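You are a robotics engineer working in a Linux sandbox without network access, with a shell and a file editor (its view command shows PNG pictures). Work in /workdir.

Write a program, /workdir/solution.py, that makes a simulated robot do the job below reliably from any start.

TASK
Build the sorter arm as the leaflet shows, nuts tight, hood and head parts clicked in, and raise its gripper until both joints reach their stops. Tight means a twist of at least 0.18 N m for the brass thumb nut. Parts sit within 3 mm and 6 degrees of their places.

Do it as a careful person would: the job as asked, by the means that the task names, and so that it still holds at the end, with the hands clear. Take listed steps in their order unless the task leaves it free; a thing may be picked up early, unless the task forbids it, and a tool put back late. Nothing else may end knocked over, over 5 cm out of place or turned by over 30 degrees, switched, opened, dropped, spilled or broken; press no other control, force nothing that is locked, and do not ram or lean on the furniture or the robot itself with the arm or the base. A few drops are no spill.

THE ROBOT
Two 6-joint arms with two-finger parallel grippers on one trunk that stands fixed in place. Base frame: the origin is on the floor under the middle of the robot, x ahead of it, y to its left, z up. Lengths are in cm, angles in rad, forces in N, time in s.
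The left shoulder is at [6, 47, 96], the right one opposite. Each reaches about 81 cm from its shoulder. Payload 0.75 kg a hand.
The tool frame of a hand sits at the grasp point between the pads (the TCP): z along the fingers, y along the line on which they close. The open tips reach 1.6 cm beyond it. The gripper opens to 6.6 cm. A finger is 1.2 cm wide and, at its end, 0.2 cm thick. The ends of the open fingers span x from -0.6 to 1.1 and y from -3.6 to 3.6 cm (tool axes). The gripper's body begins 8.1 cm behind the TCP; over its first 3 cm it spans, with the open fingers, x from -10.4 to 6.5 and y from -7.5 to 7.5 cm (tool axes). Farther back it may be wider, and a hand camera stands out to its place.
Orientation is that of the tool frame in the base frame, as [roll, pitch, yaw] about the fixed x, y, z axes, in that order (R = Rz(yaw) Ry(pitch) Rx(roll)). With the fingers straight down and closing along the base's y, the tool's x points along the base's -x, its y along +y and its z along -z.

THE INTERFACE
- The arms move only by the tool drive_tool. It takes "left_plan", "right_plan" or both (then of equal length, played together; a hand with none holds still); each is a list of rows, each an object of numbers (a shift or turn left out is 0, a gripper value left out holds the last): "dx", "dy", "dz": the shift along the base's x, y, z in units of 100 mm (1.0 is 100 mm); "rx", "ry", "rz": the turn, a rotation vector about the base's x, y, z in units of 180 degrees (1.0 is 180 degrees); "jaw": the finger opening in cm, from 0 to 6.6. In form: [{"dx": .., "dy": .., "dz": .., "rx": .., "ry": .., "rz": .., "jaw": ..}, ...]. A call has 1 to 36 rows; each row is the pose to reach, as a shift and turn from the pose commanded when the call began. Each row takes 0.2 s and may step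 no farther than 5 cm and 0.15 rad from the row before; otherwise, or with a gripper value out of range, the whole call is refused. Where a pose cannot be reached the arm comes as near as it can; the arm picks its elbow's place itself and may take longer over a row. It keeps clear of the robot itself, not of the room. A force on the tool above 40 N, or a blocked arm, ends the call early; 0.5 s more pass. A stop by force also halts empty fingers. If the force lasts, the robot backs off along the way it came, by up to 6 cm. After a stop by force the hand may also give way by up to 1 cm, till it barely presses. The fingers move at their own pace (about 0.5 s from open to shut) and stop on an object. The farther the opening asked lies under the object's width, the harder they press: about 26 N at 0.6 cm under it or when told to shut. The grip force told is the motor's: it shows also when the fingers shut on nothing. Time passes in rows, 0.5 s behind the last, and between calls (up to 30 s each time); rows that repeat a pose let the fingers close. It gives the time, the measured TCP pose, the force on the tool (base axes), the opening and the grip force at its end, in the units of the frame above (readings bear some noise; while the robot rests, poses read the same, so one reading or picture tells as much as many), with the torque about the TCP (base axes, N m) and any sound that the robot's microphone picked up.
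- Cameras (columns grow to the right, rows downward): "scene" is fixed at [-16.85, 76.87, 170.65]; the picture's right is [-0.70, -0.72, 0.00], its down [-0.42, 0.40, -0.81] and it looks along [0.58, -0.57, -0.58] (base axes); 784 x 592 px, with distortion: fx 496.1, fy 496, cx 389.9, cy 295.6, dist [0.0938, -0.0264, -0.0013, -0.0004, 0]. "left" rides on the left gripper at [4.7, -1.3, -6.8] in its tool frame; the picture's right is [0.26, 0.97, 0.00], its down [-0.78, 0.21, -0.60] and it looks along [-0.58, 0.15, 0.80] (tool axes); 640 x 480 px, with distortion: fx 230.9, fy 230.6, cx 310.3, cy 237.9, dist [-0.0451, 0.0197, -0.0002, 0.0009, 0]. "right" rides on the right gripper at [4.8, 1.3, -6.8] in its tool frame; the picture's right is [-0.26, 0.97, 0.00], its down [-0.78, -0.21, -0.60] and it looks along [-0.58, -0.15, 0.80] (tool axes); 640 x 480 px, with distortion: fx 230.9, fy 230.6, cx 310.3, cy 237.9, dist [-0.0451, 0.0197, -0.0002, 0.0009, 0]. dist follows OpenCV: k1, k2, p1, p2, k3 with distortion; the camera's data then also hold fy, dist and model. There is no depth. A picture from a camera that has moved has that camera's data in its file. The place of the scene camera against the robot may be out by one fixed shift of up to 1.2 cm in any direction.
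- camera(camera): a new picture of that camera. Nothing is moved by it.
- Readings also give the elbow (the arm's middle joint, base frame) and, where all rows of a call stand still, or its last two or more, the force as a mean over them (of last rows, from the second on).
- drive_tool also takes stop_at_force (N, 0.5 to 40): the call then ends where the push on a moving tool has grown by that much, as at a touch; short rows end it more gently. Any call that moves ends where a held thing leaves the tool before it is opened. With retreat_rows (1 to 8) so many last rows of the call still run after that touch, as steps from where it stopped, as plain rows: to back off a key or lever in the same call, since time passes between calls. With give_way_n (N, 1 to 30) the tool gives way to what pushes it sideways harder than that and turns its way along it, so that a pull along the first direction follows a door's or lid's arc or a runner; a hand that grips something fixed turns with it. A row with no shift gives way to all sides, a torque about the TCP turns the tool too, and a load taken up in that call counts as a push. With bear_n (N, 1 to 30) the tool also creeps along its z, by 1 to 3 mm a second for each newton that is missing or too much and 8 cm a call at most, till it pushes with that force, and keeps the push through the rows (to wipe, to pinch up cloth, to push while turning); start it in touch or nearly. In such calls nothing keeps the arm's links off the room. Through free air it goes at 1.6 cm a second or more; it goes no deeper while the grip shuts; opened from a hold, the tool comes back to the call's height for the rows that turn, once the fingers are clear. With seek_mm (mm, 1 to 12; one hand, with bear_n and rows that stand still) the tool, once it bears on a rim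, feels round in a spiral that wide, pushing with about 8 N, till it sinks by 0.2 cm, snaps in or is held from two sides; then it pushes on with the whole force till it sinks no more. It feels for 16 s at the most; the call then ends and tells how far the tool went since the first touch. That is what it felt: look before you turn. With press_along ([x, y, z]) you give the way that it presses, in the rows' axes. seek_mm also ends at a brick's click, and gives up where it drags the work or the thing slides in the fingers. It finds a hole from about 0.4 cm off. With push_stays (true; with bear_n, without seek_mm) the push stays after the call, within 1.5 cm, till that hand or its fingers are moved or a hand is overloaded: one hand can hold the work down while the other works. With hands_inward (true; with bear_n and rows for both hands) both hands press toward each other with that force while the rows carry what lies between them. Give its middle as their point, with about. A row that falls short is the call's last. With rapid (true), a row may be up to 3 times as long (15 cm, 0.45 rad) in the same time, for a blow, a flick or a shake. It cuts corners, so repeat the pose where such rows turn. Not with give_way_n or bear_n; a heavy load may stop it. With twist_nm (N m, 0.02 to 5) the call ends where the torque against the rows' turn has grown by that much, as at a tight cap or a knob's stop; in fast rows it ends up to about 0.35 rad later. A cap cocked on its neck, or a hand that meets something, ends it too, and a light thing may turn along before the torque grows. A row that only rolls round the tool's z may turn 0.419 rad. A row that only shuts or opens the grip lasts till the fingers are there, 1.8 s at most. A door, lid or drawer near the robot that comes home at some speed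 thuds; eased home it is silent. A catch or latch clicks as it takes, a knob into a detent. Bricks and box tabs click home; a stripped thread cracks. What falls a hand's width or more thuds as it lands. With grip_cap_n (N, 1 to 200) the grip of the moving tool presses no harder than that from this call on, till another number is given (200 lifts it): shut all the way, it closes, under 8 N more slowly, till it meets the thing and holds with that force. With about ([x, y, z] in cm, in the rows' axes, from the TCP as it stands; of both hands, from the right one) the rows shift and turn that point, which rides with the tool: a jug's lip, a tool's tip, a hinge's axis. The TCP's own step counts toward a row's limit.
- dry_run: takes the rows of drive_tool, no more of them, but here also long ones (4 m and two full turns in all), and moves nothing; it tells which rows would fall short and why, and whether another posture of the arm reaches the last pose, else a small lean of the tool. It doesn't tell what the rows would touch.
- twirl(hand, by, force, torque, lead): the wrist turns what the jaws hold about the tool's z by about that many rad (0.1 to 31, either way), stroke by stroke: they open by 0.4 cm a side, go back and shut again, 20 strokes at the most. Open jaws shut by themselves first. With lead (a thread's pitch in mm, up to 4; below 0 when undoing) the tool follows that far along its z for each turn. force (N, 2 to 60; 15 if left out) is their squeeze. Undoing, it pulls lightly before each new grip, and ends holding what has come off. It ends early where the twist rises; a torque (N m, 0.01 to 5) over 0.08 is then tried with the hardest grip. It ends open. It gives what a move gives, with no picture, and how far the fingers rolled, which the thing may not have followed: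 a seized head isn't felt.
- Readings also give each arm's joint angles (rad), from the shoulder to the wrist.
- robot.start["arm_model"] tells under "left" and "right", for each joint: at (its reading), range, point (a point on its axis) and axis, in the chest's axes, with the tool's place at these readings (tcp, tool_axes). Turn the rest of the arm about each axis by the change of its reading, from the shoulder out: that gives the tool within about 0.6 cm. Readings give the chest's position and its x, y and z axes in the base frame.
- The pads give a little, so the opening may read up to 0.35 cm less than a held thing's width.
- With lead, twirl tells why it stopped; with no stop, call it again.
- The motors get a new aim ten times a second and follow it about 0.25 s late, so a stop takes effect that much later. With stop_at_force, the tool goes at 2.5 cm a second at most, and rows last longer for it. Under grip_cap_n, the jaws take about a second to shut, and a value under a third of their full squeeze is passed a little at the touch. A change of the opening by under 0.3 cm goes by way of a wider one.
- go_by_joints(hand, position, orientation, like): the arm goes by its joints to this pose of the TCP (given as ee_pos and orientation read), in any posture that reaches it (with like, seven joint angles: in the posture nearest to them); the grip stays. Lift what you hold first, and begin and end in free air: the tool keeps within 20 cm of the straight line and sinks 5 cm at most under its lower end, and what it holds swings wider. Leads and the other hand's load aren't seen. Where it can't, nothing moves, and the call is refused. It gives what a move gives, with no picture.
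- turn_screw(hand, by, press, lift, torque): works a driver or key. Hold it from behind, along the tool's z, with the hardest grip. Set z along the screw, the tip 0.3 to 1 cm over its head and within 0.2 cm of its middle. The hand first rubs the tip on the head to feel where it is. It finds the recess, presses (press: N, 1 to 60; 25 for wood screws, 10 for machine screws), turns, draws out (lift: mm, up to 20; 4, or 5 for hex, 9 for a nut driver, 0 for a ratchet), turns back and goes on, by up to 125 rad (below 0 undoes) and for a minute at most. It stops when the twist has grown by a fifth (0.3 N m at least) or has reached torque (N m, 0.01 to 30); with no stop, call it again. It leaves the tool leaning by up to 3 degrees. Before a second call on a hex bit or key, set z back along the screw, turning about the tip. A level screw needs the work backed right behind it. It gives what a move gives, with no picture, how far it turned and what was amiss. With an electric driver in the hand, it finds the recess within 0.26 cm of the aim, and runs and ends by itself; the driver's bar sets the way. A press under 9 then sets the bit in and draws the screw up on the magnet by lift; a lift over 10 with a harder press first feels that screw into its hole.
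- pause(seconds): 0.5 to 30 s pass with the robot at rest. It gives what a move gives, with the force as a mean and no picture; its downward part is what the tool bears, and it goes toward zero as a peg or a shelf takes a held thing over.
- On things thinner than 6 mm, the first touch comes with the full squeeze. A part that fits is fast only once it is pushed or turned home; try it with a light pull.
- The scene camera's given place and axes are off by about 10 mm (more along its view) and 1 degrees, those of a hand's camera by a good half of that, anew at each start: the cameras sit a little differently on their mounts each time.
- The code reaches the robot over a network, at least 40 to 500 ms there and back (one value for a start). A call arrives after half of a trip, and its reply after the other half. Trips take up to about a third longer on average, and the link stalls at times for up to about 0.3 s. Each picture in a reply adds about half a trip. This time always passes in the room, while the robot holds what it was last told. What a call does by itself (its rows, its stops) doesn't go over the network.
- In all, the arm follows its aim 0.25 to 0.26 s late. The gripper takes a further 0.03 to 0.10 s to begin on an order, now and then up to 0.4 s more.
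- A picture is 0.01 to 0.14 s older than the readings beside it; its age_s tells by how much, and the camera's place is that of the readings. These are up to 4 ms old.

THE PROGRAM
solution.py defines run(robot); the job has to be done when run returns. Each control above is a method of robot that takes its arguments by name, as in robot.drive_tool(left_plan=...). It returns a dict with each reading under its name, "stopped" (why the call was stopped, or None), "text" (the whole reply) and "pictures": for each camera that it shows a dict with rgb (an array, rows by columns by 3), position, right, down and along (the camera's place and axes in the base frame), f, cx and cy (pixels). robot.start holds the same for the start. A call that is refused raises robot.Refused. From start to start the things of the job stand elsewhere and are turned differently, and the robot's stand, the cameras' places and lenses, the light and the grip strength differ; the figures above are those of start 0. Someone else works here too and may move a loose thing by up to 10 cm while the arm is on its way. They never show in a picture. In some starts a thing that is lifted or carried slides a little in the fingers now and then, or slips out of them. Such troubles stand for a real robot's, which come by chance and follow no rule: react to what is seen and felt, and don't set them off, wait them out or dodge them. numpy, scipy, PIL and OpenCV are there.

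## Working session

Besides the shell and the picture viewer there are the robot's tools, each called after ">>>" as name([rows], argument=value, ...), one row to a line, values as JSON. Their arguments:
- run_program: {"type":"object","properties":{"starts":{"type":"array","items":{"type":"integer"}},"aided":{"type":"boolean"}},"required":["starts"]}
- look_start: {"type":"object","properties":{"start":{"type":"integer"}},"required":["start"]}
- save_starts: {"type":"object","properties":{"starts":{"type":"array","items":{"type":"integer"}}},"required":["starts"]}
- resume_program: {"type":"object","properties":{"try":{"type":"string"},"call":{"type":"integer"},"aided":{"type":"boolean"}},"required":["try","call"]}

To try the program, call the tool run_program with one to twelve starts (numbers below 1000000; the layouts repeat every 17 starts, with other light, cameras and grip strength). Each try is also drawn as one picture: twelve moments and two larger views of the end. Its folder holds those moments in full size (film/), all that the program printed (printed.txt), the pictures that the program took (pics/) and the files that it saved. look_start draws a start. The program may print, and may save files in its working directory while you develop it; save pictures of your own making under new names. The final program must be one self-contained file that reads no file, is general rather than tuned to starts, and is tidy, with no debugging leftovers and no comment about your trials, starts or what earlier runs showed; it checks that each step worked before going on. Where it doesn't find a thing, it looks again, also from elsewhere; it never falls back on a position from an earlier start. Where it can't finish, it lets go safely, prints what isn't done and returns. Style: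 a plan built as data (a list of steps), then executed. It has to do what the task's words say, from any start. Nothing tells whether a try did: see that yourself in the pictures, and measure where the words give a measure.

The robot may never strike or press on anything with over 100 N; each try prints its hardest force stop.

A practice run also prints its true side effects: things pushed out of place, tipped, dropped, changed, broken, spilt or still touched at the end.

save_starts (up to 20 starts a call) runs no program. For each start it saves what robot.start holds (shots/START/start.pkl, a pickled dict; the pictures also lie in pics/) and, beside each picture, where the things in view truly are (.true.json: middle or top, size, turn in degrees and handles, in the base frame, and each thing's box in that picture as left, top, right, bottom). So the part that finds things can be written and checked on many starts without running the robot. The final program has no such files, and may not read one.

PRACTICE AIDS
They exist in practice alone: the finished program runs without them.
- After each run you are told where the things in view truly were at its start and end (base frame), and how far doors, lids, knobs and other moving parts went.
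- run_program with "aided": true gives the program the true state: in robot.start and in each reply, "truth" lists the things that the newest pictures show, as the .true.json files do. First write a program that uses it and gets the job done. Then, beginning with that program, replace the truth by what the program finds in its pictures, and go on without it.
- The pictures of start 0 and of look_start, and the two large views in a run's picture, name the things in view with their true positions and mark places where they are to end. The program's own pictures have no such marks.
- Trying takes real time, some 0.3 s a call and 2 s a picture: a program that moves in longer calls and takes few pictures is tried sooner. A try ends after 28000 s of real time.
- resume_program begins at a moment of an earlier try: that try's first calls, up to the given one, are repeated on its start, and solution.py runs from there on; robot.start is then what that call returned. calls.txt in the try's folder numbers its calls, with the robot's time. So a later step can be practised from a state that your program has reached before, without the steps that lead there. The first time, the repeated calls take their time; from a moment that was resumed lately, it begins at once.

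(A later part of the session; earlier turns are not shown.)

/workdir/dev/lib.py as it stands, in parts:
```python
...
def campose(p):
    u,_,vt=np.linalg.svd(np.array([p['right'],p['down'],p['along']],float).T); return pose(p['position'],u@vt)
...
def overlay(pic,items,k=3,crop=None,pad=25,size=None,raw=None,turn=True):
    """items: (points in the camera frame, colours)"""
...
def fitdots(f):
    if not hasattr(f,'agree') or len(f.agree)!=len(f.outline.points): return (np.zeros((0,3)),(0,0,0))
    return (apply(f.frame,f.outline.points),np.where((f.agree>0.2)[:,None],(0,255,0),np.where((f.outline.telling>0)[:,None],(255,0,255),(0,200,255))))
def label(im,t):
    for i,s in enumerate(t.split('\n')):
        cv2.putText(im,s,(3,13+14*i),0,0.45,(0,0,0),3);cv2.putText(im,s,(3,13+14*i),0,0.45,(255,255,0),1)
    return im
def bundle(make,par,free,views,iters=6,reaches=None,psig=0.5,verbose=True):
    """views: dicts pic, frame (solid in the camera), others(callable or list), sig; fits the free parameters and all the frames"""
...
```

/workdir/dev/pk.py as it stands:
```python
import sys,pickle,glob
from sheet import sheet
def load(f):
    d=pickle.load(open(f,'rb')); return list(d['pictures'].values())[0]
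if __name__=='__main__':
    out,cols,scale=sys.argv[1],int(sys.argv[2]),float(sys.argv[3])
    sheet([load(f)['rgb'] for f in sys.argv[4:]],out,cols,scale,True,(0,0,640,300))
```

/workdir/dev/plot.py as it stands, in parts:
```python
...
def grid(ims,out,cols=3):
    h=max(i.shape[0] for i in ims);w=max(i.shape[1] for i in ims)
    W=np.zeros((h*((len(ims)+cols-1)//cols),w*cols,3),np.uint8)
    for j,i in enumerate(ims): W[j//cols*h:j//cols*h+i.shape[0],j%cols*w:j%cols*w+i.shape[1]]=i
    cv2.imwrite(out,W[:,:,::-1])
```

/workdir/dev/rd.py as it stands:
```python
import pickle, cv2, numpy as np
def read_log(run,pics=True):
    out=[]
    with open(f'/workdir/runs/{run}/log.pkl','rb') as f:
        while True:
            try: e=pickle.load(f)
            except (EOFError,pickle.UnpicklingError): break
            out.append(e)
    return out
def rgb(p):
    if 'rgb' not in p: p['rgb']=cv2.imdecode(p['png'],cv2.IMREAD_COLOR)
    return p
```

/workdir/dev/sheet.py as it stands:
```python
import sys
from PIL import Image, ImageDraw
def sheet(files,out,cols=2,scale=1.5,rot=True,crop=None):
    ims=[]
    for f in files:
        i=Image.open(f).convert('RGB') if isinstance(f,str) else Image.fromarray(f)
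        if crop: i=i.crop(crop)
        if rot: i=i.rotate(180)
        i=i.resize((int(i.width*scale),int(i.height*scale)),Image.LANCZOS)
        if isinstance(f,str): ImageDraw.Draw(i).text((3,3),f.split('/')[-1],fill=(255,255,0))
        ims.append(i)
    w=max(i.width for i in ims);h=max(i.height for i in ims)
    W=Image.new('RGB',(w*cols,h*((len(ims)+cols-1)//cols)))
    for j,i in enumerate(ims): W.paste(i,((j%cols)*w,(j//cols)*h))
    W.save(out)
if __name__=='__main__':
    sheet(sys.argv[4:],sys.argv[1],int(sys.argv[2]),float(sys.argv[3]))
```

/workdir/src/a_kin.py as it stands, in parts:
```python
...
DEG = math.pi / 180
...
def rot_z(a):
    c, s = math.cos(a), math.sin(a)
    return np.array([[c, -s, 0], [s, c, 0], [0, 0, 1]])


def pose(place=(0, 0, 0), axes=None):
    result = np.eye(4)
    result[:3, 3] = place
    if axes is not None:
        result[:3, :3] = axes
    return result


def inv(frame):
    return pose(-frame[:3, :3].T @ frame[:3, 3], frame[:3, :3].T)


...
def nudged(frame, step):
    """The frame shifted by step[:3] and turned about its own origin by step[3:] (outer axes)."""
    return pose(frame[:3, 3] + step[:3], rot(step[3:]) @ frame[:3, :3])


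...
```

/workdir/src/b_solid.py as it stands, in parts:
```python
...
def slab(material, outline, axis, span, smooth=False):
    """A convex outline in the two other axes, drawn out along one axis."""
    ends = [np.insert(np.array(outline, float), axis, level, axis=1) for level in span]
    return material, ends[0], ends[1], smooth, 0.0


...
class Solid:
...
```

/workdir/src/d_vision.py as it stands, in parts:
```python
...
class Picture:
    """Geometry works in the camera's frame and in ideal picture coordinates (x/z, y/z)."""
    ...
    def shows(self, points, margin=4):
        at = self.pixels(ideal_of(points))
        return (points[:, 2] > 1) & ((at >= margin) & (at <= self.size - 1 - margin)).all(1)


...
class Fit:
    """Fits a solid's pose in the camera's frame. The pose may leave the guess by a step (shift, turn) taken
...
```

View /workdir/v/a.png

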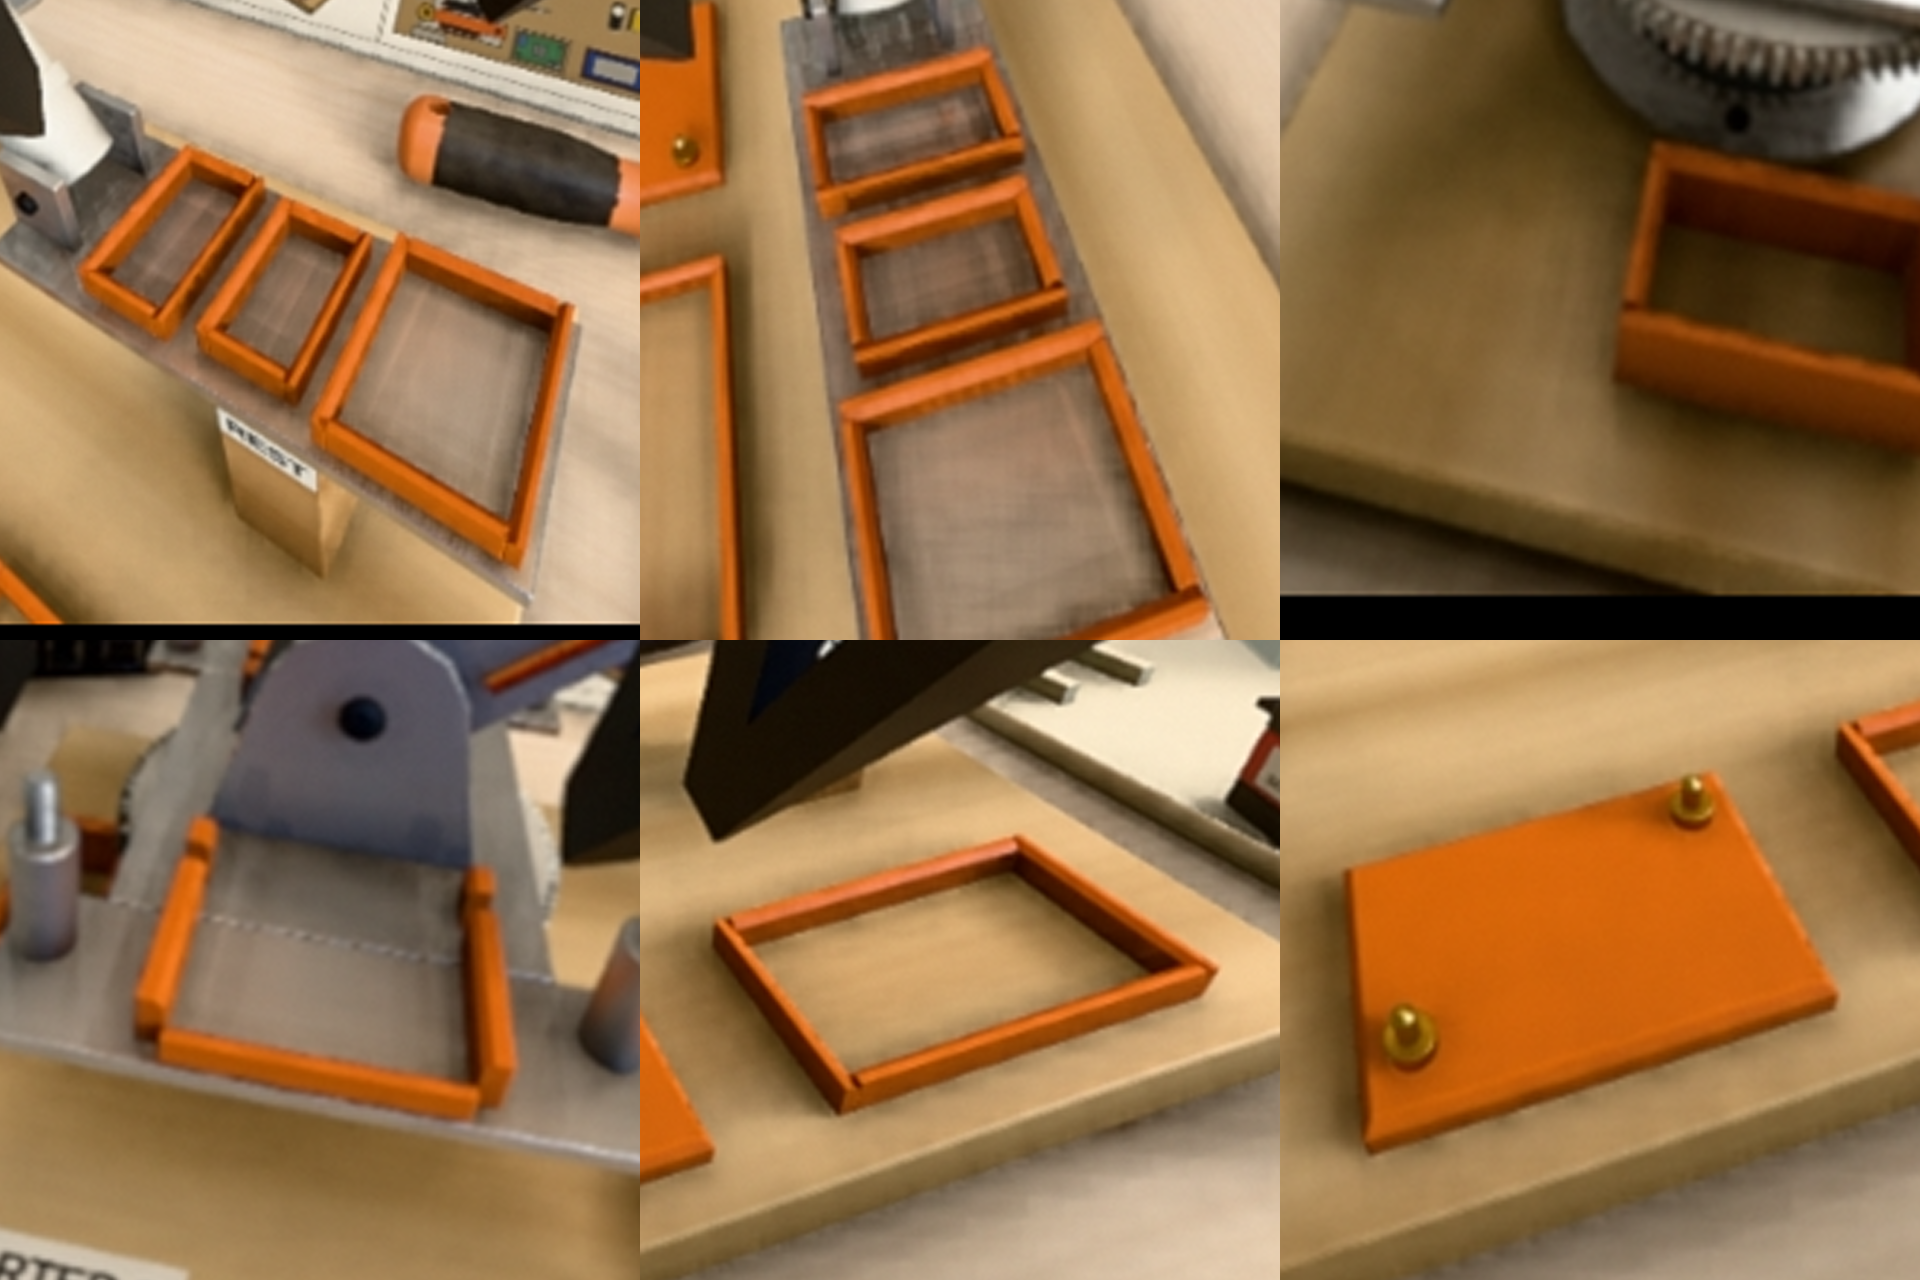

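```bash
cd /workdir/dev && cat > models0.py <<'E'
from lib import *
def wedge(outline, inner, outer):
    return (FINGER, np.array([(x, inner(z), z) for x, z in outline]), np.array([(x, outer(z), z) for x, z in outline]), False, 0.0)
FP=dict(ty=0.0,sl=0.1,t0=-0.5,t1=0.48,tz=1.6,bx=-2.88,px=1.55,oy0=0.18,oy1=2.1,oy2=2.65,bu=2.35)
def finger(p=FP):
    inner=lambda z:p['ty']+p['sl']*(1.6-z)
    return [wedge([(p['t0'],p['tz']),(p['t1'],p['tz']),(p['px'],-3.9),(1.55,-5.1),(p['bx'],-5.1)],inner,lambda z:p['oy0']+(p['oy1']-p['oy0'])*(1.6-z)/5.5),
      wedge([(1.3,-3.65),(p['bu']-0.1,-4.65),(p['bu'],-5.1),(p['bu']-0.25,-5.6),(1.55,-5.8),(-2.3,-5.8),(-2.75,-5.55),(p['bx'],-5.1)],inner,lambda z:p['oy2']+0.2*min(0,-z-5.1)*0+(-z-5.5)*0.3),
      box(FINGER,(-2.2,1.55),(0.77,2.65),(-8.1,-5.8))]
def fingers(gap,p=FP):
    return [(m,(a+(0,gap/2,0))*(1,s,1),(b+(0,gap/2,0))*(1,s,1),k,r) for s in (1,-1) for m,a,b,k,r in finger(p)]
def wall(axis,inner,sign,span,z0,top,p):
    t=p['t'];o=[(inner,z0),(inner+sign*t,z0),(inner+sign*t,top-p['c2']),(inner+sign*p['r'],top),(inner,top-p['c'])]
    return slab(ORANGE,o,axis,span)
def pocket(cx,cy,hx,hy,z0,top,p):
    t=p['t']
    return [wall(1,cx+s*hx,s,(cy-hy-t,cy+hy+t),z0,top,p) for s in (1,-1)]+[wall(0,cy+s*hy,s,(cx-hx-t,cx+hx+t),z0,top,p) for s in (1,-1)]
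BP=dict(t=0.27,c=0.2,c2=0.08,r=0.2,zb=1.6,zp=6.7,zh=8.7,x0=-8.75,y0=1.0,
 tx=-15.35,ty=0.05,thx=1.05,thy=2.1,tt=3.3, bx=11.9,by=-5.95,bhx=3.58,bhy=1.78,bt=2.2,
 p1x=10.8,p1hx=0.8,p1hy=1.55,p2x=13.5,p2hx=0.75,p2hy=1.38,p3x=16.6,p3hx=1.35,p3hy=1.75,hy=1.1,ht=9.3,
 chx=2.7,ct=7.7,cw=0.35,cb=7.15,cbt=7.4,ce=4.1,cf=3.6,cg=3.05,cs=7.5,cbw=0.35,
 px=2.4,py=-5.95,phx=3.3,phy=2.05,pt=1.9,pc=0.15,qx=2.55,qy=1.2,qc=0.3,qz=2.2,qr=0.15,qt=2.75,
 sx=5.25,sy=5.85,sr=0.6,st=9.3,dr=0.3,dt=10.6,er=0.28,et=10.2,
 hx0=6.9,hx1=18.4,hw=2.2,wx=6.05,wy0=4.55,wy1=7.9,mx=4.55,pth=0.4)
def base(p):
    x0,y0=p['x0'],p['y0']; zb,zp,zh=p['zb'],p['zp'],p['zh']
    P=[box(WOOD,(-18.25,18.25),(-9,9),(0,zb))]
    P+=pocket(p['tx'],p['ty'],p['thx'],p['thy'],zb,p['tt'],p)+pocket(p['bx'],p['by'],p['bhx'],p['bhy'],zb,p['bt'],p)
    for k in '123': P+=pocket(p[f'p{k}x'],p['hy'],p[f'p{k}hx'],p[f'p{k}hy'],zh,p['ht'],p)
    q=dict(p,t=p['cw']);qb=dict(p,t=p['cbw'])
    for s in (1,-1):
        for u in (1,-1):
            P+=[wall(1,x0+u*p['chx'],u,(y0+s*p['ce'],y0+s*p['cs']),zp,p['ct'],q),wall(1,x0+u*p['chx'],u,(y0+s*p['cg'],y0+s*p['cf']),zp,p['ct'],q)]
            P+=[peg(METAL,x0+u*p['sx'],y0+s*p['sy'],(zp,p['st']),p['sr']),peg(METAL,x0+u*p['sx'],y0+s*p['sy'],(p['st'],p['dt'] if u<0 else p['et']),p['dr'] if u<0 else p['er'])]
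        P+=[wall(0,y0+s*p['cb'],s,(x0-p['chx'],x0+p['chx']),zp,p['cbt'],qb)]
        P+=[box(METAL,(x0-p['wx'],x0+p['wx']),(y0+s*p['wy0'],y0+s*p['wy1']),(zp-p['pth'],zp))]
        P+=[peg(BRASS,p['px']+s*p['qx'],p['py']+s*p['qy'],(p['pt'],p['qz']),p['qc'],sides=10),peg(BRASS,p['px']+s*p['qx'],p['py']+s*p['qy'],(p['qz'],p['qt']),p['qr'],sides=10)]
        P+=[slab(METAL,[(x0-2.7,zp),(x0+2.7,zp),(x0+2.0,11.5),(x0+1,12.6),(x0,12.85),(x0-1,12.6),(x0-2,11.5)],1,(y0+s*1.9,y0+s*2.25))]
        P+=[slab(METAL,[(x0-1.6,10.6),(x0+1,9.5),(2.5,18.1),(2.9,19.5),(1.9,20.7),(0.3,20.4),(x0-1.1,12)],1,(y0+s*1.4,y0+s*1.8))]
        P+=[box(METAL,(7.4,9.0),(y0+s*1.2,y0+s*1.5),(zh,10.8))]
    P+=[box(METAL,(x0-p['mx'],x0+p['mx']),(y0-p['wy0'],y0+p['wy0']),(zp-p['pth'],zp)),peg(METAL,x0,y0,(zb,zp-p['pth']),3.9),peg(METAL,x0,y0,(zb,zb+0.4),5)]
    r=lambda d,z:[(p['px']+a*(p['phx']-d),p['py']+b*(p['phy']-d),z) for a,b in ((-1,-1),(1,-1),(1,1),(-1,1))]
    P+=[(ORANGE,np.array(r(0,zb)),np.array(r(0,p['pt']-p['pc'])),False,0.),(ORANGE,np.array(r(0,p['pt']-p['pc'])),np.array(r(p['pc'],p['pt'])),False,0.)]
    P+=[box(METAL,(p['hx0'],p['hx1']),(p['hy']-p['hw'],p['hy']+p['hw']),(zh-0.4,zh)),box(WOOD,(12,14.2),(y0-1.2,y0+1.2),(zb,zh-0.4))]
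    P+=[rod(METAL,(0.5,y0,20.4),(8.2,y0,9.8),1.15)]
    return P
E
cat > fitbase.py <<'E'
from models0 import *
from pk import load
cams=pickle.load(open('cams005.pkl','rb')); M=pickle.load(open('mount16.pkl','rb'))
FS=Solid(fingers(6.6))
views=[]
for i,c in enumerate(cams):
    s='left' if i<11 else 'right'
    views.append(dict(pic=Picture(load(f'../runs/005_start16/b{i:02d}.pkl'),(0.11,0.16)),frame=inv(c),others=[(FS,inv(M[s]))]))
par=dict(BP)
t=time.time()
free=[k for k in par if k not in ('pth',)]
bundle(base,par,free,views,iters=8,psig=0.15)
print(time.time()-t)
pickle.dump((par,[v['frame'] for v in views]),open('basefit.pkl','wb'))
S=Solid(base(par)); ims=[]
for i in (1,3,4,6,12,14,17,20):
    v=views[i]; t=time.time(); f=Fit(v['pic'],S,v['frame'],v['frame'],[1,1,1,.1,.1,.1],v['others']); print(i,time.time()-t,f.count,f.score)
    ims.append(overlay(v['pic'],[fitdots(f)],k=1.9,crop=(70,0,570,260)))
grid(ims,'../v/a.png',2)
E
python fitbase.py
```

```text
it 0 median |r| 1.408 15244
it 1 median |r| 0.808 16384
it 2 median |r| 0.483 16356
it 3 median |r| 0.399 16511
it 4 median |r| 0.344 16366
it 5 median |r| 0.323 16427
it 6 median |r| 0.301 16355
it 7 median |r| 0.287 16350
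t=0.27  c=0.26  c2=0.07  r=0.26  zb=1.45  zp=6.72  zh=9.12  x0=-8.73  y0=1.06  tx=-15.35  ty=0.05  thx=1.09  thy=2.12  tt=3.37  bx=11.81  by=-5.99  bhx=3.54  bhy=1.77  bt=2.29  p1x=10.65  p1hx=0.79  p1hy=1.55  p2x=13.29  p2hx=0.73  p2hy=1.35  p3x=16.32  p3hx=1.34  p3hy=1.65  hy=1.07  ht=9.77  chx=2.58  ct=7.92  cw=0.49  cb=7.52  cbt=7.43  ce=4.25  cf=3.72  cg=3.03  cs=7.55  cbw=0.33  px=2.32  py=-6.02  phx=3.29  phy=2.08  pt=1.96  pc=0.01  qx=2.50  qy=1.20  qc=0.34  qz=2.40  qr=0.17  qt=2.82(~0.03)  sx=5.24  sy=5.84  sr=0.60  st=9.25  dr=0.29  dt=10.51(~0.04)  er=0.28  et=10.10  hx0=7.00(~0.03)  hx1=18.14  hw=2.09  wx=6.04  wy0=4.67  wy1=7.91  mx=4.42
4.069650173187256
1 0.04903149604797363 555 0.6225330000907792
3 0.04764294624328613 753 0.6798218176040245
4 0.0486299991607666 546 0.5692838084953968
6 0.055307626724243164 804 0.782761409952169
12 0.03748011589050293 747 0.8486088842786186
14 0.05558943748474121 1021 0.8418782242958196
17 0.0762944221496582 987 0.7407560483390448
20 0.04645705223083496 463 0.24590212644506812
```

View /workdir/v/a.png

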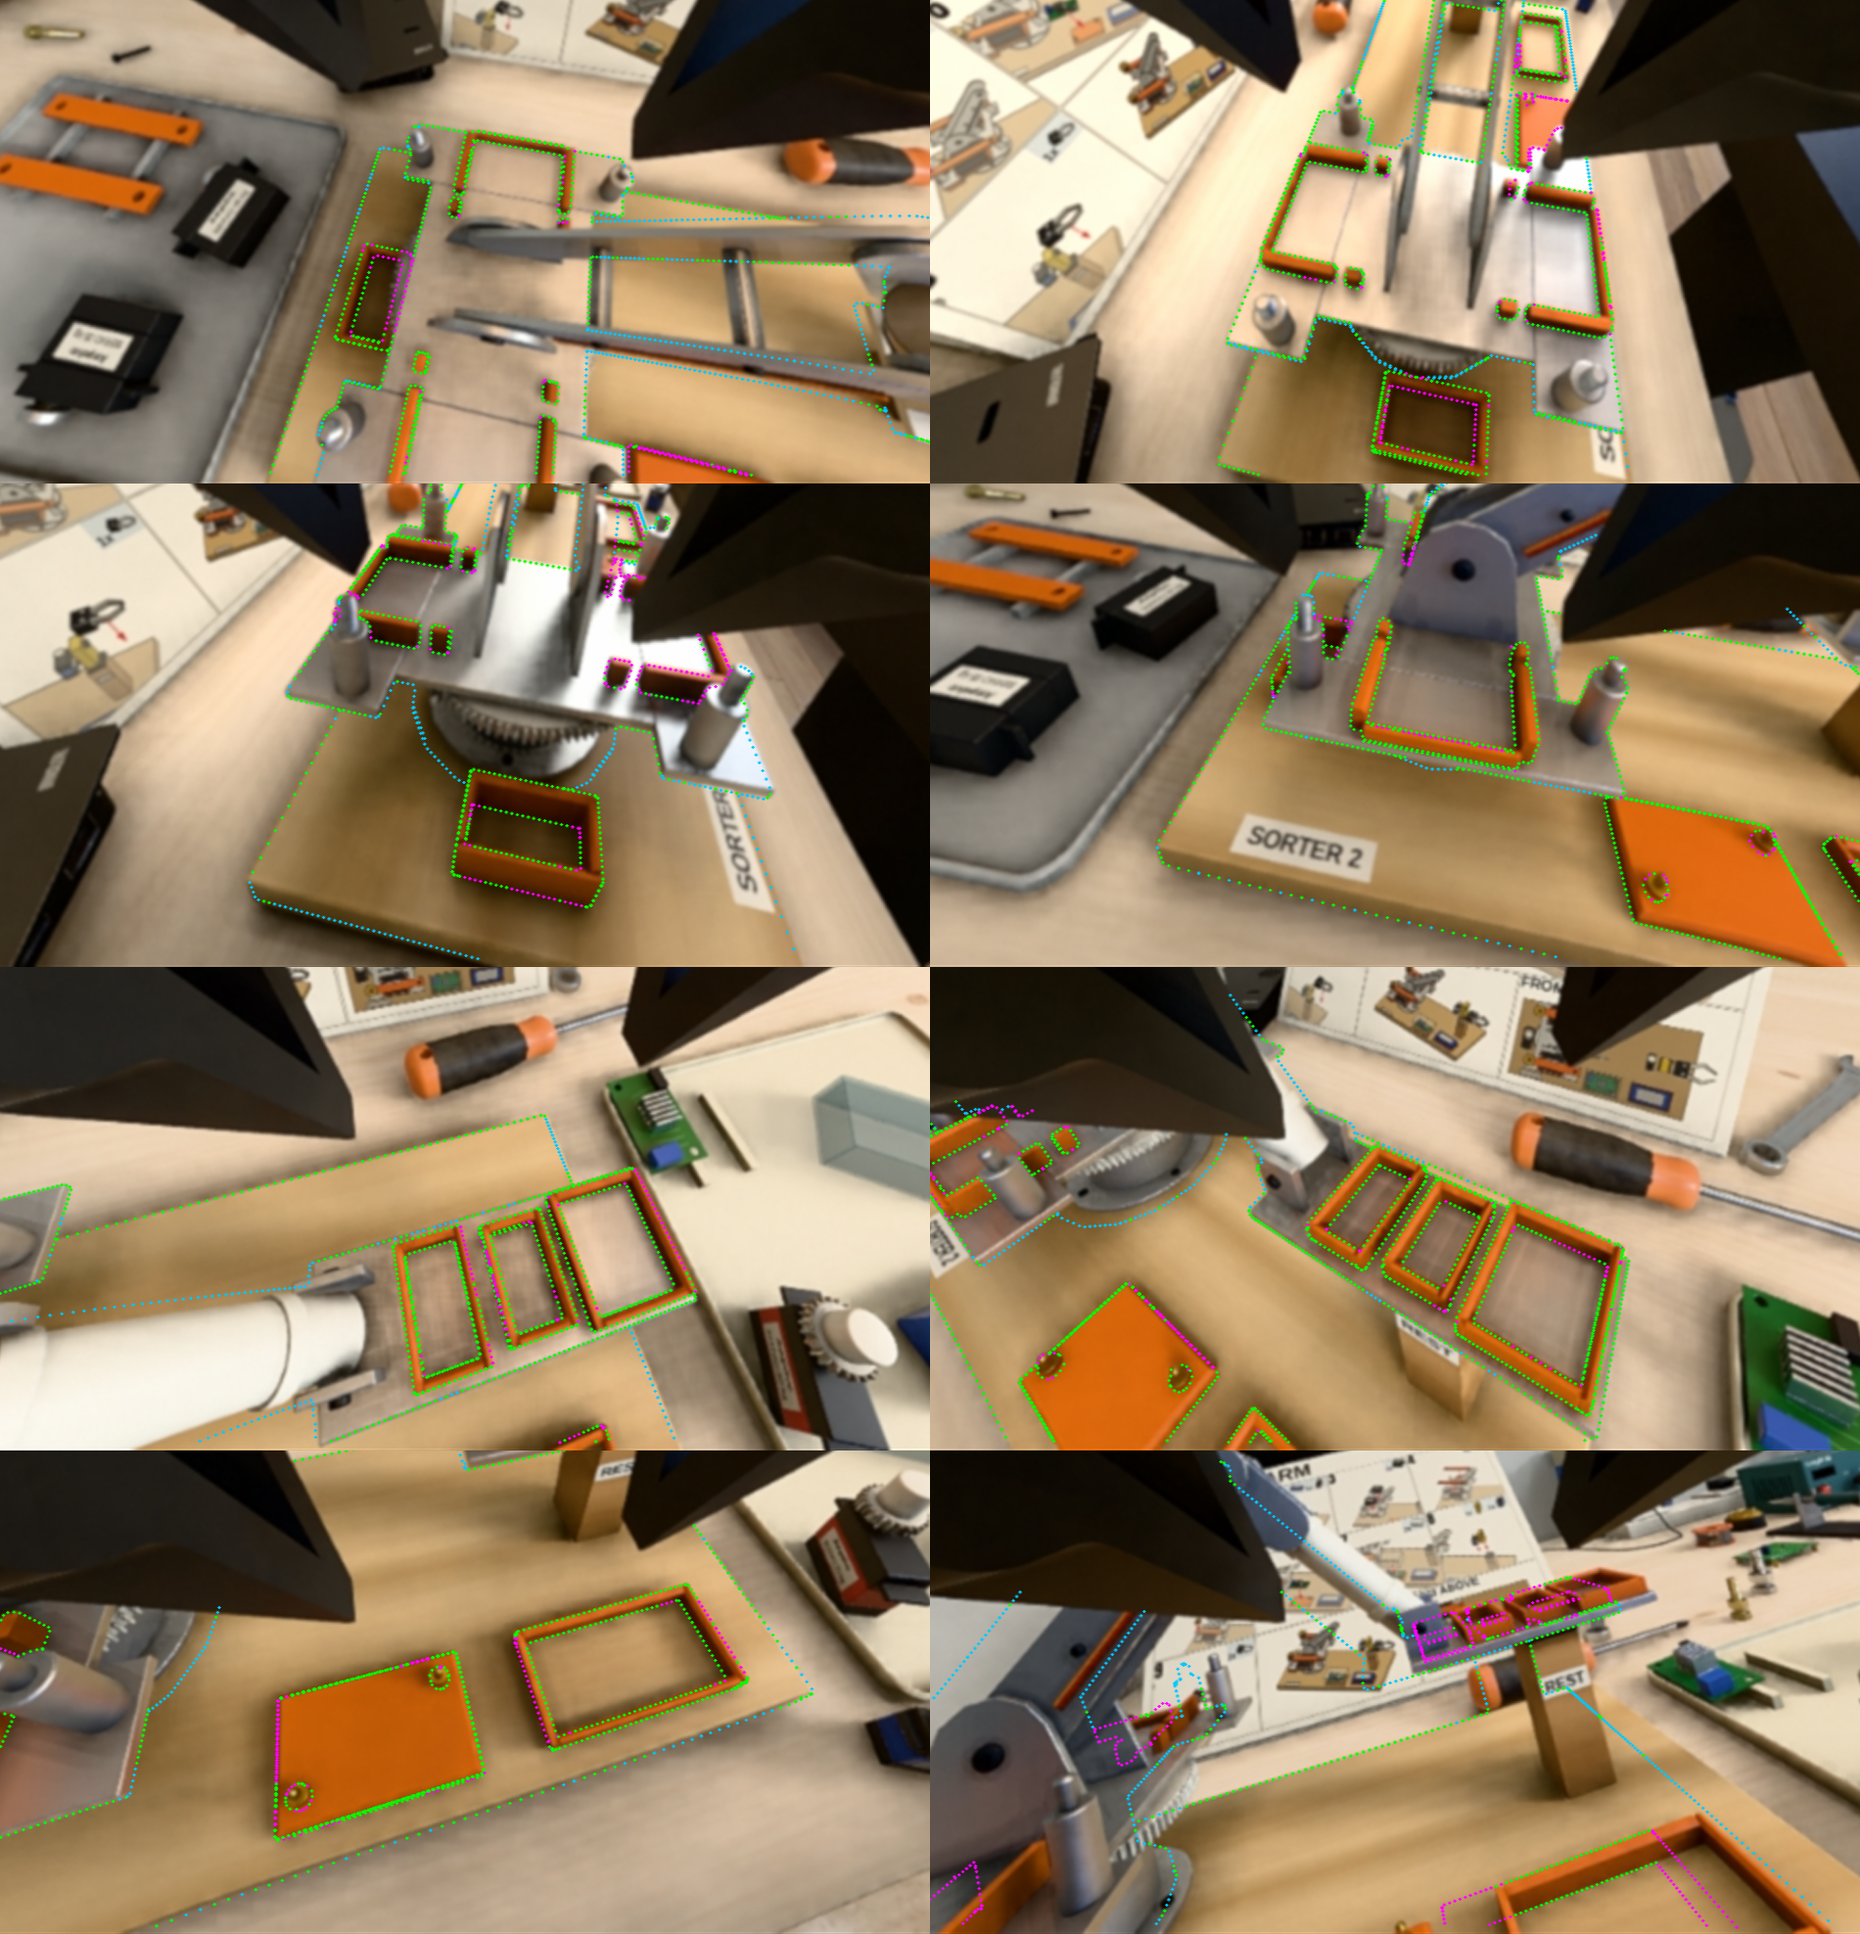

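```bash
cd /workdir/dev && sed -i 's/ORANGE: lambda warm, sunny, light: .*/ORANGE: lambda warm, sunny, light: ramp(warm, 0.15, 0.75) * ramp(sunny, 0.15, 0.55),/' ../src/d_vision.py && cat > fitbase2.py <<'E'
from models0 import *
from pk import load
par,frames=pickle.load(open('basefit.pkl','rb')); M=pickle.load(open('mount16.pkl','rb'))
FS=Solid(fingers(6.6))
views=[]
for i,c in enumerate(frames):
    s='left' if i<11 else 'right'
    views.append(dict(pic=Picture(load(f'../runs/005_start16/b{i:02d}.pkl'),(0.11,0.16)),frame=c,others=[(FS,inv(M[s]))]))
S=Solid(base(par)); rng=np.random.default_rng(0)
for i,v in enumerate(views):
    f0=Fit(v['pic'],S,v['frame'],v['frame'],[1,1,1,.1,.1,.1],v['others'])
    if f0.score<0.55:
        s='left' if i<11 else 'right'
        g=inv(campose(load(f'../runs/005_start16/b{i:02d}.pkl')))@campose(load(f'../runs/005_start16/b{i-1:02d}.pkl'))@views[i-1]['frame']
        fs=[f0]+[Fit(v['pic'],S,nudged(pose(),rng.normal(size=6)*[.6,.6,.6,.02,.02,.02])@g,pose(),[2,2,2,.1,.1,.1],v['others'],search=20,reaches=(10,8,6,4,3,2)) for k in range(12)]
        b=max(fs,key=lambda f:f.score); print(i,f0.score,b.score); v['frame']=b.frame
par.update(x0=-8.75,y0=1.0,hy=1.0,ty=0.0,by=-6,py=-6,sx=5.25,pc=0.1)
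free=[k for k in par if k not in ('pth','x0','y0','hy','by','py','sx','zp')]
bundle(base,par,free,views,iters=14,psig=0.3,reaches=[5,4,4,4,3,3,3,3,2,2,2,2,2,2],verbose=False)
bundle(base,par,free,views,iters=8,psig=0.3,reaches=[3,3,2,2,2,2,2,2],verbose=False)
pickle.dump((par,[v['frame'] for v in views]),open('basefit2.pkl','wb'))
S=Solid(base(par)); ims=[];sc=[]
for i,v in enumerate(views):
    f=Fit(v['pic'],S,v['frame'],v['frame'],[1,1,1,.1,.1,.1],v['others']); sc.append(round(f.score,2))
    if i in (0,8,13,20): ims.append(overlay(v['pic'],[fitdots(f)],k=1.9,crop=(70,0,570,260)))
print(sc)
grid(ims,'../v/a.png',2)
E
python fitbase2.py
```

```text
15 0.4719617554203941 0.7896517781938179
20 0.27240808345880063 0.7810998876141121
t=0.27  c=0.24  c2=0.08  r=0.26  zb=1.48  zh=9.19  tx=-15.34  ty=0.01  thx=1.09  thy=2.10  tt=3.40  bx=11.76  bhx=3.53  bhy=1.77  bt=2.31  p1x=10.60  p1hx=0.78  p1hy=1.54  p2x=13.21  p2hx=0.73  p2hy=1.34  p3x=16.23  p3hx=1.33  p3hy=1.63  ht=9.88  chx=2.57  ct=7.92  cw=0.49  cb=7.50  cbt=7.43  ce=4.24  cf=3.71  cg=3.02  cs=7.52  cbw=0.32  px=2.29  phx=3.31  phy=2.11  pt=1.90  pc=-0.01  qx=2.50  qy=1.21  qc=0.34  qz=2.40  qr=0.17  qt=2.86  sy=5.82  sr=0.60  st=9.27  dr=0.33  dt=10.44(~0.04)  er=0.27  et=10.10(~0.03)  hx0=6.85(~0.04)  hx1=18.05  hw=1.91  wx=6.02  wy0=4.66  wy1=7.83  mx=4.40
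t=0.27  c=0.24  c2=0.08  r=0.26  zb=1.48  zh=9.19  tx=-15.34  ty=0.01  thx=1.09  thy=2.10  tt=3.39  bx=11.76  bhx=3.53  bhy=1.77  bt=2.31  p1x=10.60  p1hx=0.78  p1hy=1.53  p2x=13.21  p2hx=0.73  p2hy=1.34  p3x=16.23  p3hx=1.33  p3hy=1.63  ht=9.88  chx=2.57  ct=7.92  cw=0.49  cb=7.49  cbt=7.43  ce=4.24  cf=3.71  cg=3.02  cs=7.52  cbw=0.32  px=2.29  phx=3.31  phy=2.11  pt=1.90  pc=-0.01  qx=2.50  qy=1.21  qc=0.34  qz=2.40  qr=0.17  qt=2.87  sy=5.82  sr=0.60  st=9.28  dr=0.31  dt=10.47(~0.04)  er=0.27  et=10.11(~0.03)  hx0=6.99(~0.04)  hx1=18.05  hw=1.90  wx=6.02  wy0=4.66  wy1=7.82  mx=4.40
[np.float64(0.8), np.float64(0.64), np.float64(0.81), np.float64(0.65), np.float64(0.59), np.float64(0.8), np.float64(0.83), np.float64(0.83), np.float64(0.85), np.float64(0.67), np.float64(0.6), np.float64(0.8), np.float64(0.84), np.float64(0.84), np.float64(0.84), np.float64(0.78), np.float64(0.81), np.float64(0.74), np.float64(0.76), np.float64(0.86), np.float64(0.83)]
```

View /workdir/v/a.png

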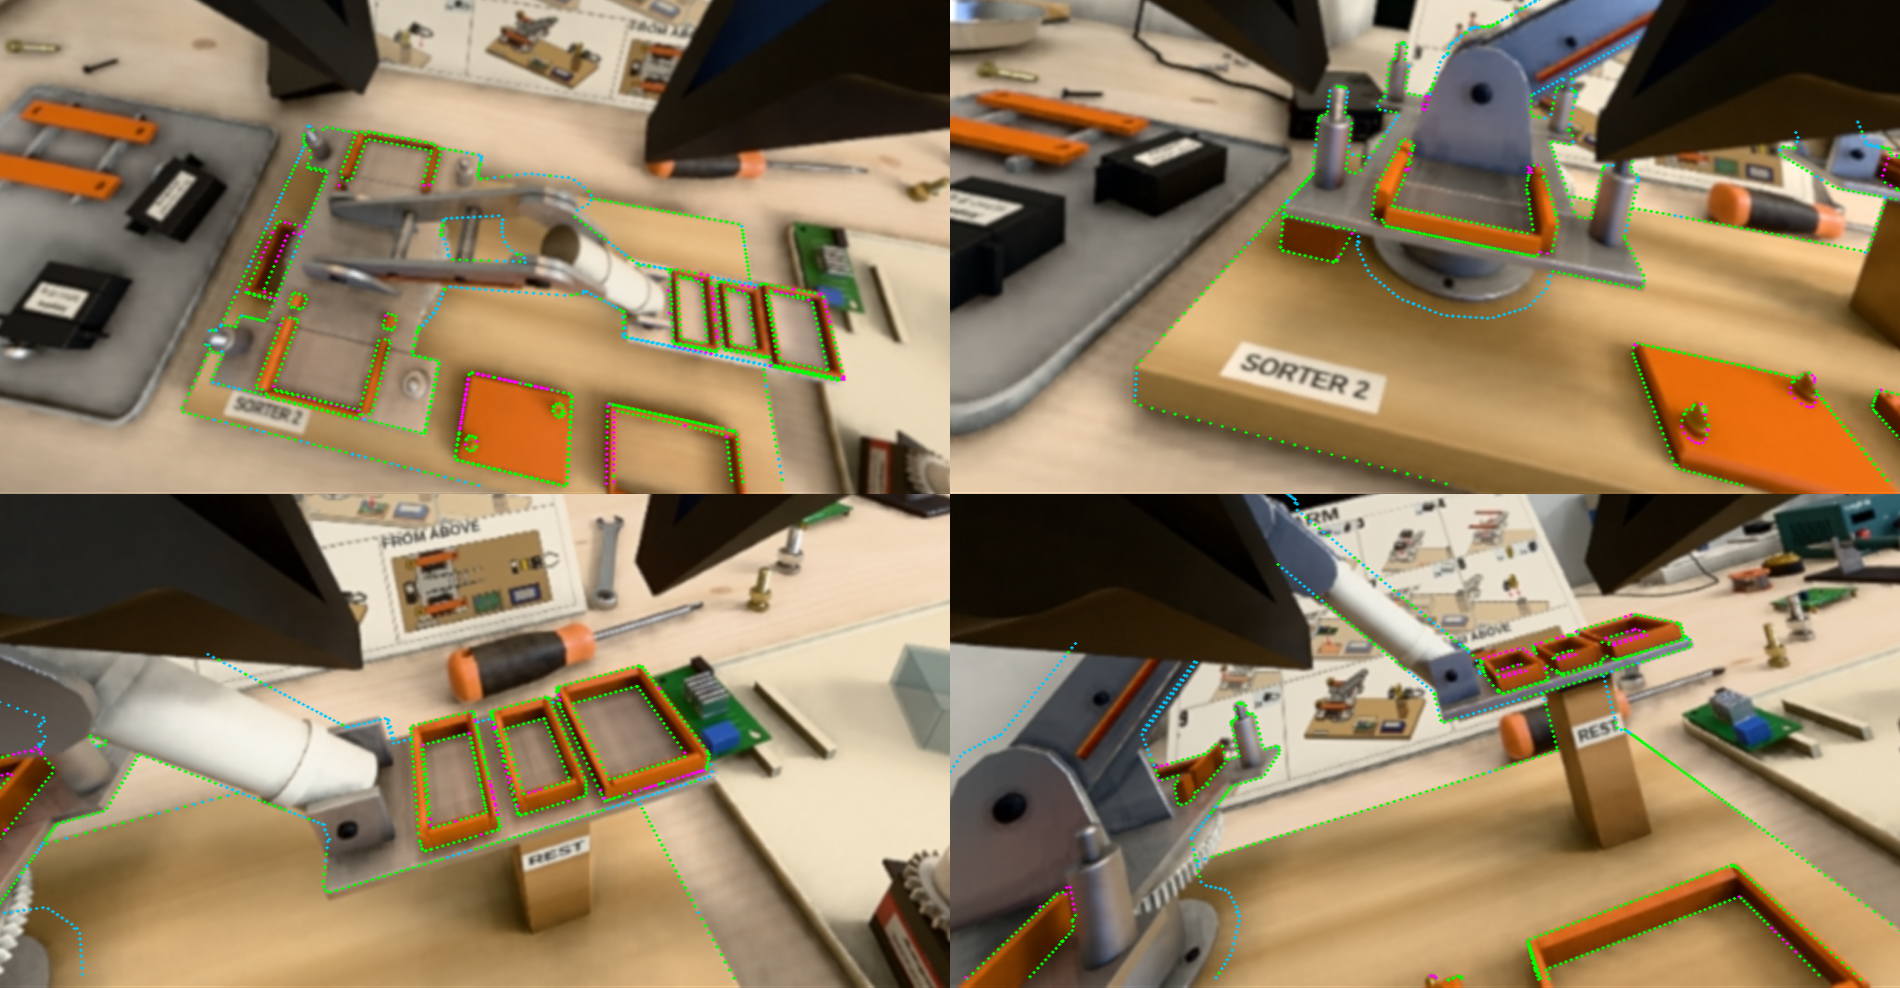

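```bash
cd /workdir/dev && cat > models1.py <<'E'
from models0 import *
def sym(h): return (-h,h)
def lservo(p):
    return [box(BLACK,sym(p['hx']),sym(p['hy']),(0,p['h']),0.05),box(BLACK,sym(p['ex']),(p['e0'],p['e1']),(p['ez0'],p['ez1'])),
      box(WHITE,sym(p['lx']),(p['l0'],p['l1']),(p['h']-0.1,p['h']+0.01)),rod(METAL,(p['cx'],p['c0'],p['cz']),(p['cx'],p['c1'],p['cz']),p['cr'])]
def strap(p):
    return [box(ORANGE,sym(p['hx']),sym(p['hy']),(0,p['h']))]+[peg(HOLE,s*p['x'],0,(p['h']-.1,p['h']+.005),p['r'],sides=10) for s in (1,-1)]
def nut(p): return [peg(BRASS,0,0,(0,p['h']),p['r'],sides=24),peg(HOLE,0,0,(p['h']-.1,p['h']+.005),p['q'],sides=10)]
def turret(p):
    return [box(BLACK,sym(p['hx']),sym(p['hy']),(0,p['b0'])),box(RED,sym(p['hx']),sym(p['hy']),(p['b0'],p['b1'])),box(BLACK,sym(p['hx']),sym(p['hy']),(p['b1'],p['h'])),
      box(BLACK,sym(p['ex']),sym(p['ey']),(p['e0'],p['e1'])),box(WHITE,sym(p['hx']+.01),sym(p['ly']),(p['l0'],p['l1'])),
      peg(WHITE,0,p['gy'],(p['g0'],p['g1']),p['gr']),peg(WHITE,0,p['gy'],(p['g1'],p['k1']),p['kr'])]
def wservo(p):
    return [box(BLACK,sym(p['hx']),sym(p['hy']),(0,p['b0'])),box(BLUE,sym(p['hx']),sym(p['hy']),(p['b0'],p['b1'])),box(BLACK,sym(p['hx']),sym(p['hy']),(p['b1'],p['h'])),
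      box(BLACK,sym(p['ex']),sym(p['ey']),(p['e0'],p['e1'])),box(METAL,sym(p['hx']+.01),sym(p['ly']),(p['l0'],p['l1'])),
      peg(WHITE,0,p['gy'],(p['g0'],p['g1']),p['gr'])]
def board(p):
    h=p['h']
    return [box(GREEN,sym(p['hx']),sym(p['hy']),(0,h)),box(METAL,(p['s0'],p['s1']),(p['sy0'],p['sy1']),(h,p['sh'])),box(BLUE,(p['t0'],p['t1']),(p['ty0'],p['ty1']),(h,p['th'])),
      box(BLACK,(p['k0'],p['k1']),(p['ky0'],p['ky1']),(h,p['kh']))]+[peg(HOLE,s*p['x'],s*p['y'],(h-.1,h+.005),p['r'],sides=8) for s in (1,-1)]
def battery(p): return [box(BLUE,sym(p['hx']),sym(p['hy']),(0,p['h']),p['r']),box(WHITE,sym(p['lx']),sym(p['ly']),(p['h']-.1,p['h']+.01))]
def hood(p): return [box(GLASS,sym(p['hx']),sym(p['hy']),(0,p['h']))]
def cam(p): return [box(YELLOW,sym(p['hx']),sym(p['hy']),(0,p['h']),0.08),rod(BLACK,(p['hx'],0,p['lz']),(p['l1'],0,p['lz']),p['lr'])]
def claw(p):
    P=[box(BLACK,sym(p['hx']),sym(p['hy']),(0,p['h']),0.08)]
    for s in (1,-1):
        P+=[slab(METAL,[(p['hx'],s*p['a0']),(p['hx'],s*p['a1']),(p['mx'],s*p['b1']),(p['mx'],s*p['b0'])],2,(p['z0'],p['z1'])),
            slab(METAL,[(p['tx'],s*p['c0']),(p['tx'],s*p['c1']),(p['mx'],s*p['b1']),(p['mx'],s*p['b0'])],2,(p['z0'],p['z1']))]
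    return P
PARTS={ # make, params, truth centre in the part frame, name, files, fixed
'lservo':(lservo,dict(hx=2.5,hy=2.25,h=2.5,ex=3.3,e0=1.15,e1=1.5,ez0=0.3,ez1=2.2,lx=1.75,l0=-1.05,l1=0.65,cx=1.25,c0=2.6,c1=2.95,cz=1.25,cr=1.0),(0,0.35,1.25),'large servo','servoA',['hx']),
'strap':(strap,dict(hx=6.2,hy=0.9,h=0.6,x=5.25,r=0.37),(0,0,0.3),'servo strap','strap',['hx','h']),
'nut':(nut,dict(h=1.4,r=1.3,q=0.33),(0,0,0.7),'brass thumb nut','nut',['r']),
'turret':(turret,dict(hx=1,hy=2,b0=0.8,b1=2.6,h=3.8,ex=0.85,ey=2.7,e0=2.8,e1=3.1,ly=1.4,l0=1.1,l1=2.3,gy=1,g0=4.1,g1=4.6,gr=1.1,k1=6,kr=0.72),(0,0,3),'turret servo','turret',['ey']),
'wservo':(wservo,dict(hx=0.7,hy=1.45,b0=0.6,b1=1.9,h=2.7,ex=0.6,ey=1.8,e0=2.0,e1=2.2,ly=1.0,l0=0.75,l1=1.75,gy=0.72,g0=2.95,g1=3.2,gr=0.65),(0,0,1.6),'wrist servo','wservo',['ey']),
'board':(board,dict(hx=3,hy=1.8,h=0.16,s0=-0.8,s1=0.8,sy0=-0.8,sy1=0.8,sh=1.6,t0=-2.9,t1=-2.1,ty0=0.1,ty1=1.7,th=1.0,k0=1.5,k1=2.9,ky0=-1.6,ky1=-1.0,kh=0.9,x=2.5,y=1.2,r=0.23),(0,0,0.8),'servo board','board',['hx','h']),
'battery':(battery,dict(hx=3.5,hy=1.7,h=2,r=0.25,lx=2.5,ly=1.2),(0,0,1),'battery pack','battery',['hx','r']),
'hood':(hood,dict(hx=3.6,hy=2.4,h=3),(0,0,1.5),'board hood','hood',['hx']),
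'cam':(cam,dict(hx=0.65,hy=1.3,h=4.4,lz=3.3,l1=1.25,lr=0.65),(0.3,0,2.2),'wrist camera','cam',['h']),
'claw':(claw,dict(hx=1.25,hy=1.55,h=2.1,a0=0.6,a1=1.3,mx=3.6,b0=1.4,b1=2.1,tx=5.85,c0=0.45,c1=0.85,z0=0.9,z1=1.7),(2.3,0,1.1),'claw gripper','claw',['tx']),
}
E
cat > fitparts.py <<'E'
from models1 import *
from pk import load
M=pickle.load(open('mount16.pkl','rb')); FS=Solid(fingers(6.6))
T=json.load(open(glob.glob('../shots/16/pics/*scene*.true.json')[0]))['things']
pick={'servoA':3,'strap':2,'nut':9}
out={};ims=[]
for key in sys.argv[1:]:
    make,par,cen,name,fn,fixed=PARTS[key]; par=dict(par)
    t=T[pick[fn]] if fn in pick else [t for t in T if t['name']==name][0]
    side='left' if fn in pick else 'right'
    S=Solid(make(par)); best=None
    for flip in (0,180):
        W=pose(t['centre'],rot_z((t['yaw']+flip)*DEG))@pose(-np.array(cen)); views=[];tot=0
        for f in sorted(glob.glob(f'../runs/006_start16/{fn}_*.pkl')):
            p=load(f); pic=Picture(p,(0.11,0.16)); g=inv(campose(p))@W; o=[(FS,inv(M[side]))]
            if not pic.shows(g[None,:3,3],30)[0]: continue
            rng=np.random.default_rng(0)
            fs=[Fit(pic,S,g@nudged(pose(),rng.normal(size=6)*[0,0,.4,0,0,.06]*(k>0)),g@pose(cen),[2,2,1,.06,.06,.1],o,search=36,reaches=(8,6,4,3,2),spacing=2) for k in range(5)]
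            b=max(fs,key=lambda f:f.score); tot+=b.score
            if b.score>0.25: views.append(dict(pic=pic,frame=b.frame,others=o,sig=[1,1,1,.03,.03,.03]))
        print(key,flip,round(tot,2),len(views))
        if best is None or tot>best[0]*1.03: best=(tot,views)
    views=best[1]
    bundle(make,par,[k for k in par if k not in fixed],views,iters=10,psig=0.15,reaches=[5,4,4,3,3,3,2,2,2,2],verbose=False)
    S=Solid(make(par)); out[key]=par; row=[]
    for v in views:
        f=Fit(v['pic'],S,v['frame'],v['frame'],[1,1,1,.1,.1,.1],v['others'],spacing=2)
        row.append(label(overlay(v['pic'],[fitdots(f)],crop='auto',size=380,pad=8),f'{f.score:.2f}'))
    ims+=row+[np.zeros((380,380,3),'u1')]*(5-len(row))
grid(ims,'../v/a.png',5)
E
python fitparts.py lservo strap nut turret board
```

```text
lservo 0 2.87 5
lservo 180 1.99 5
hy=2.20  h=2.50(~0.04)  ex=3.31  e0=1.13  e1=1.41  ez0=0.23(~0.06)  ez1=2.30(~0.04)  lx=1.80  l0=-0.91  l1=0.60  cx=1.27  c0=2.59  c1=2.68(~0.03)  cz=1.13(~0.05)  cr=1.03
strap 0 2.08 3
strap 180 2.08 3
hy=0.87  x=5.21  r=0.37
nut 0 3.81 5
nut 180 3.78 5
h=1.05(~0.04)  q=0.35
turret 0 2.56 5
turret 180 1.91 4
hx=0.98  hy=1.99  b0=0.93  b1=2.56(~0.04)  h=3.61(~0.05)  ex=0.84  e0=2.80(~0.05)  e1=3.01(~0.05)  ly=1.44  l0=0.97(~0.03)  l1=2.28(~0.05)  gy=0.94  g0=4.11(~0.07)  g1=4.63(~0.08)  gr=1.19  k1=6.10(~0.07)  kr=0.72(~0.03)
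board 0 2.07 3
board 180 1.66 3
hy=1.78  s0=-0.89(~0.03)  s1=0.93  sy0=-0.77  sy1=0.80  sh=1.63(~0.04)  t0=-2.81  t1=-1.91  ty0=0.02  ty1=1.61  th=1.03(~0.03)  k0=1.41  k1=2.77  ky0=-1.60  ky1=-0.94  kh=0.90(~0.04)  x=2.48  y=1.16  r=0.23
```

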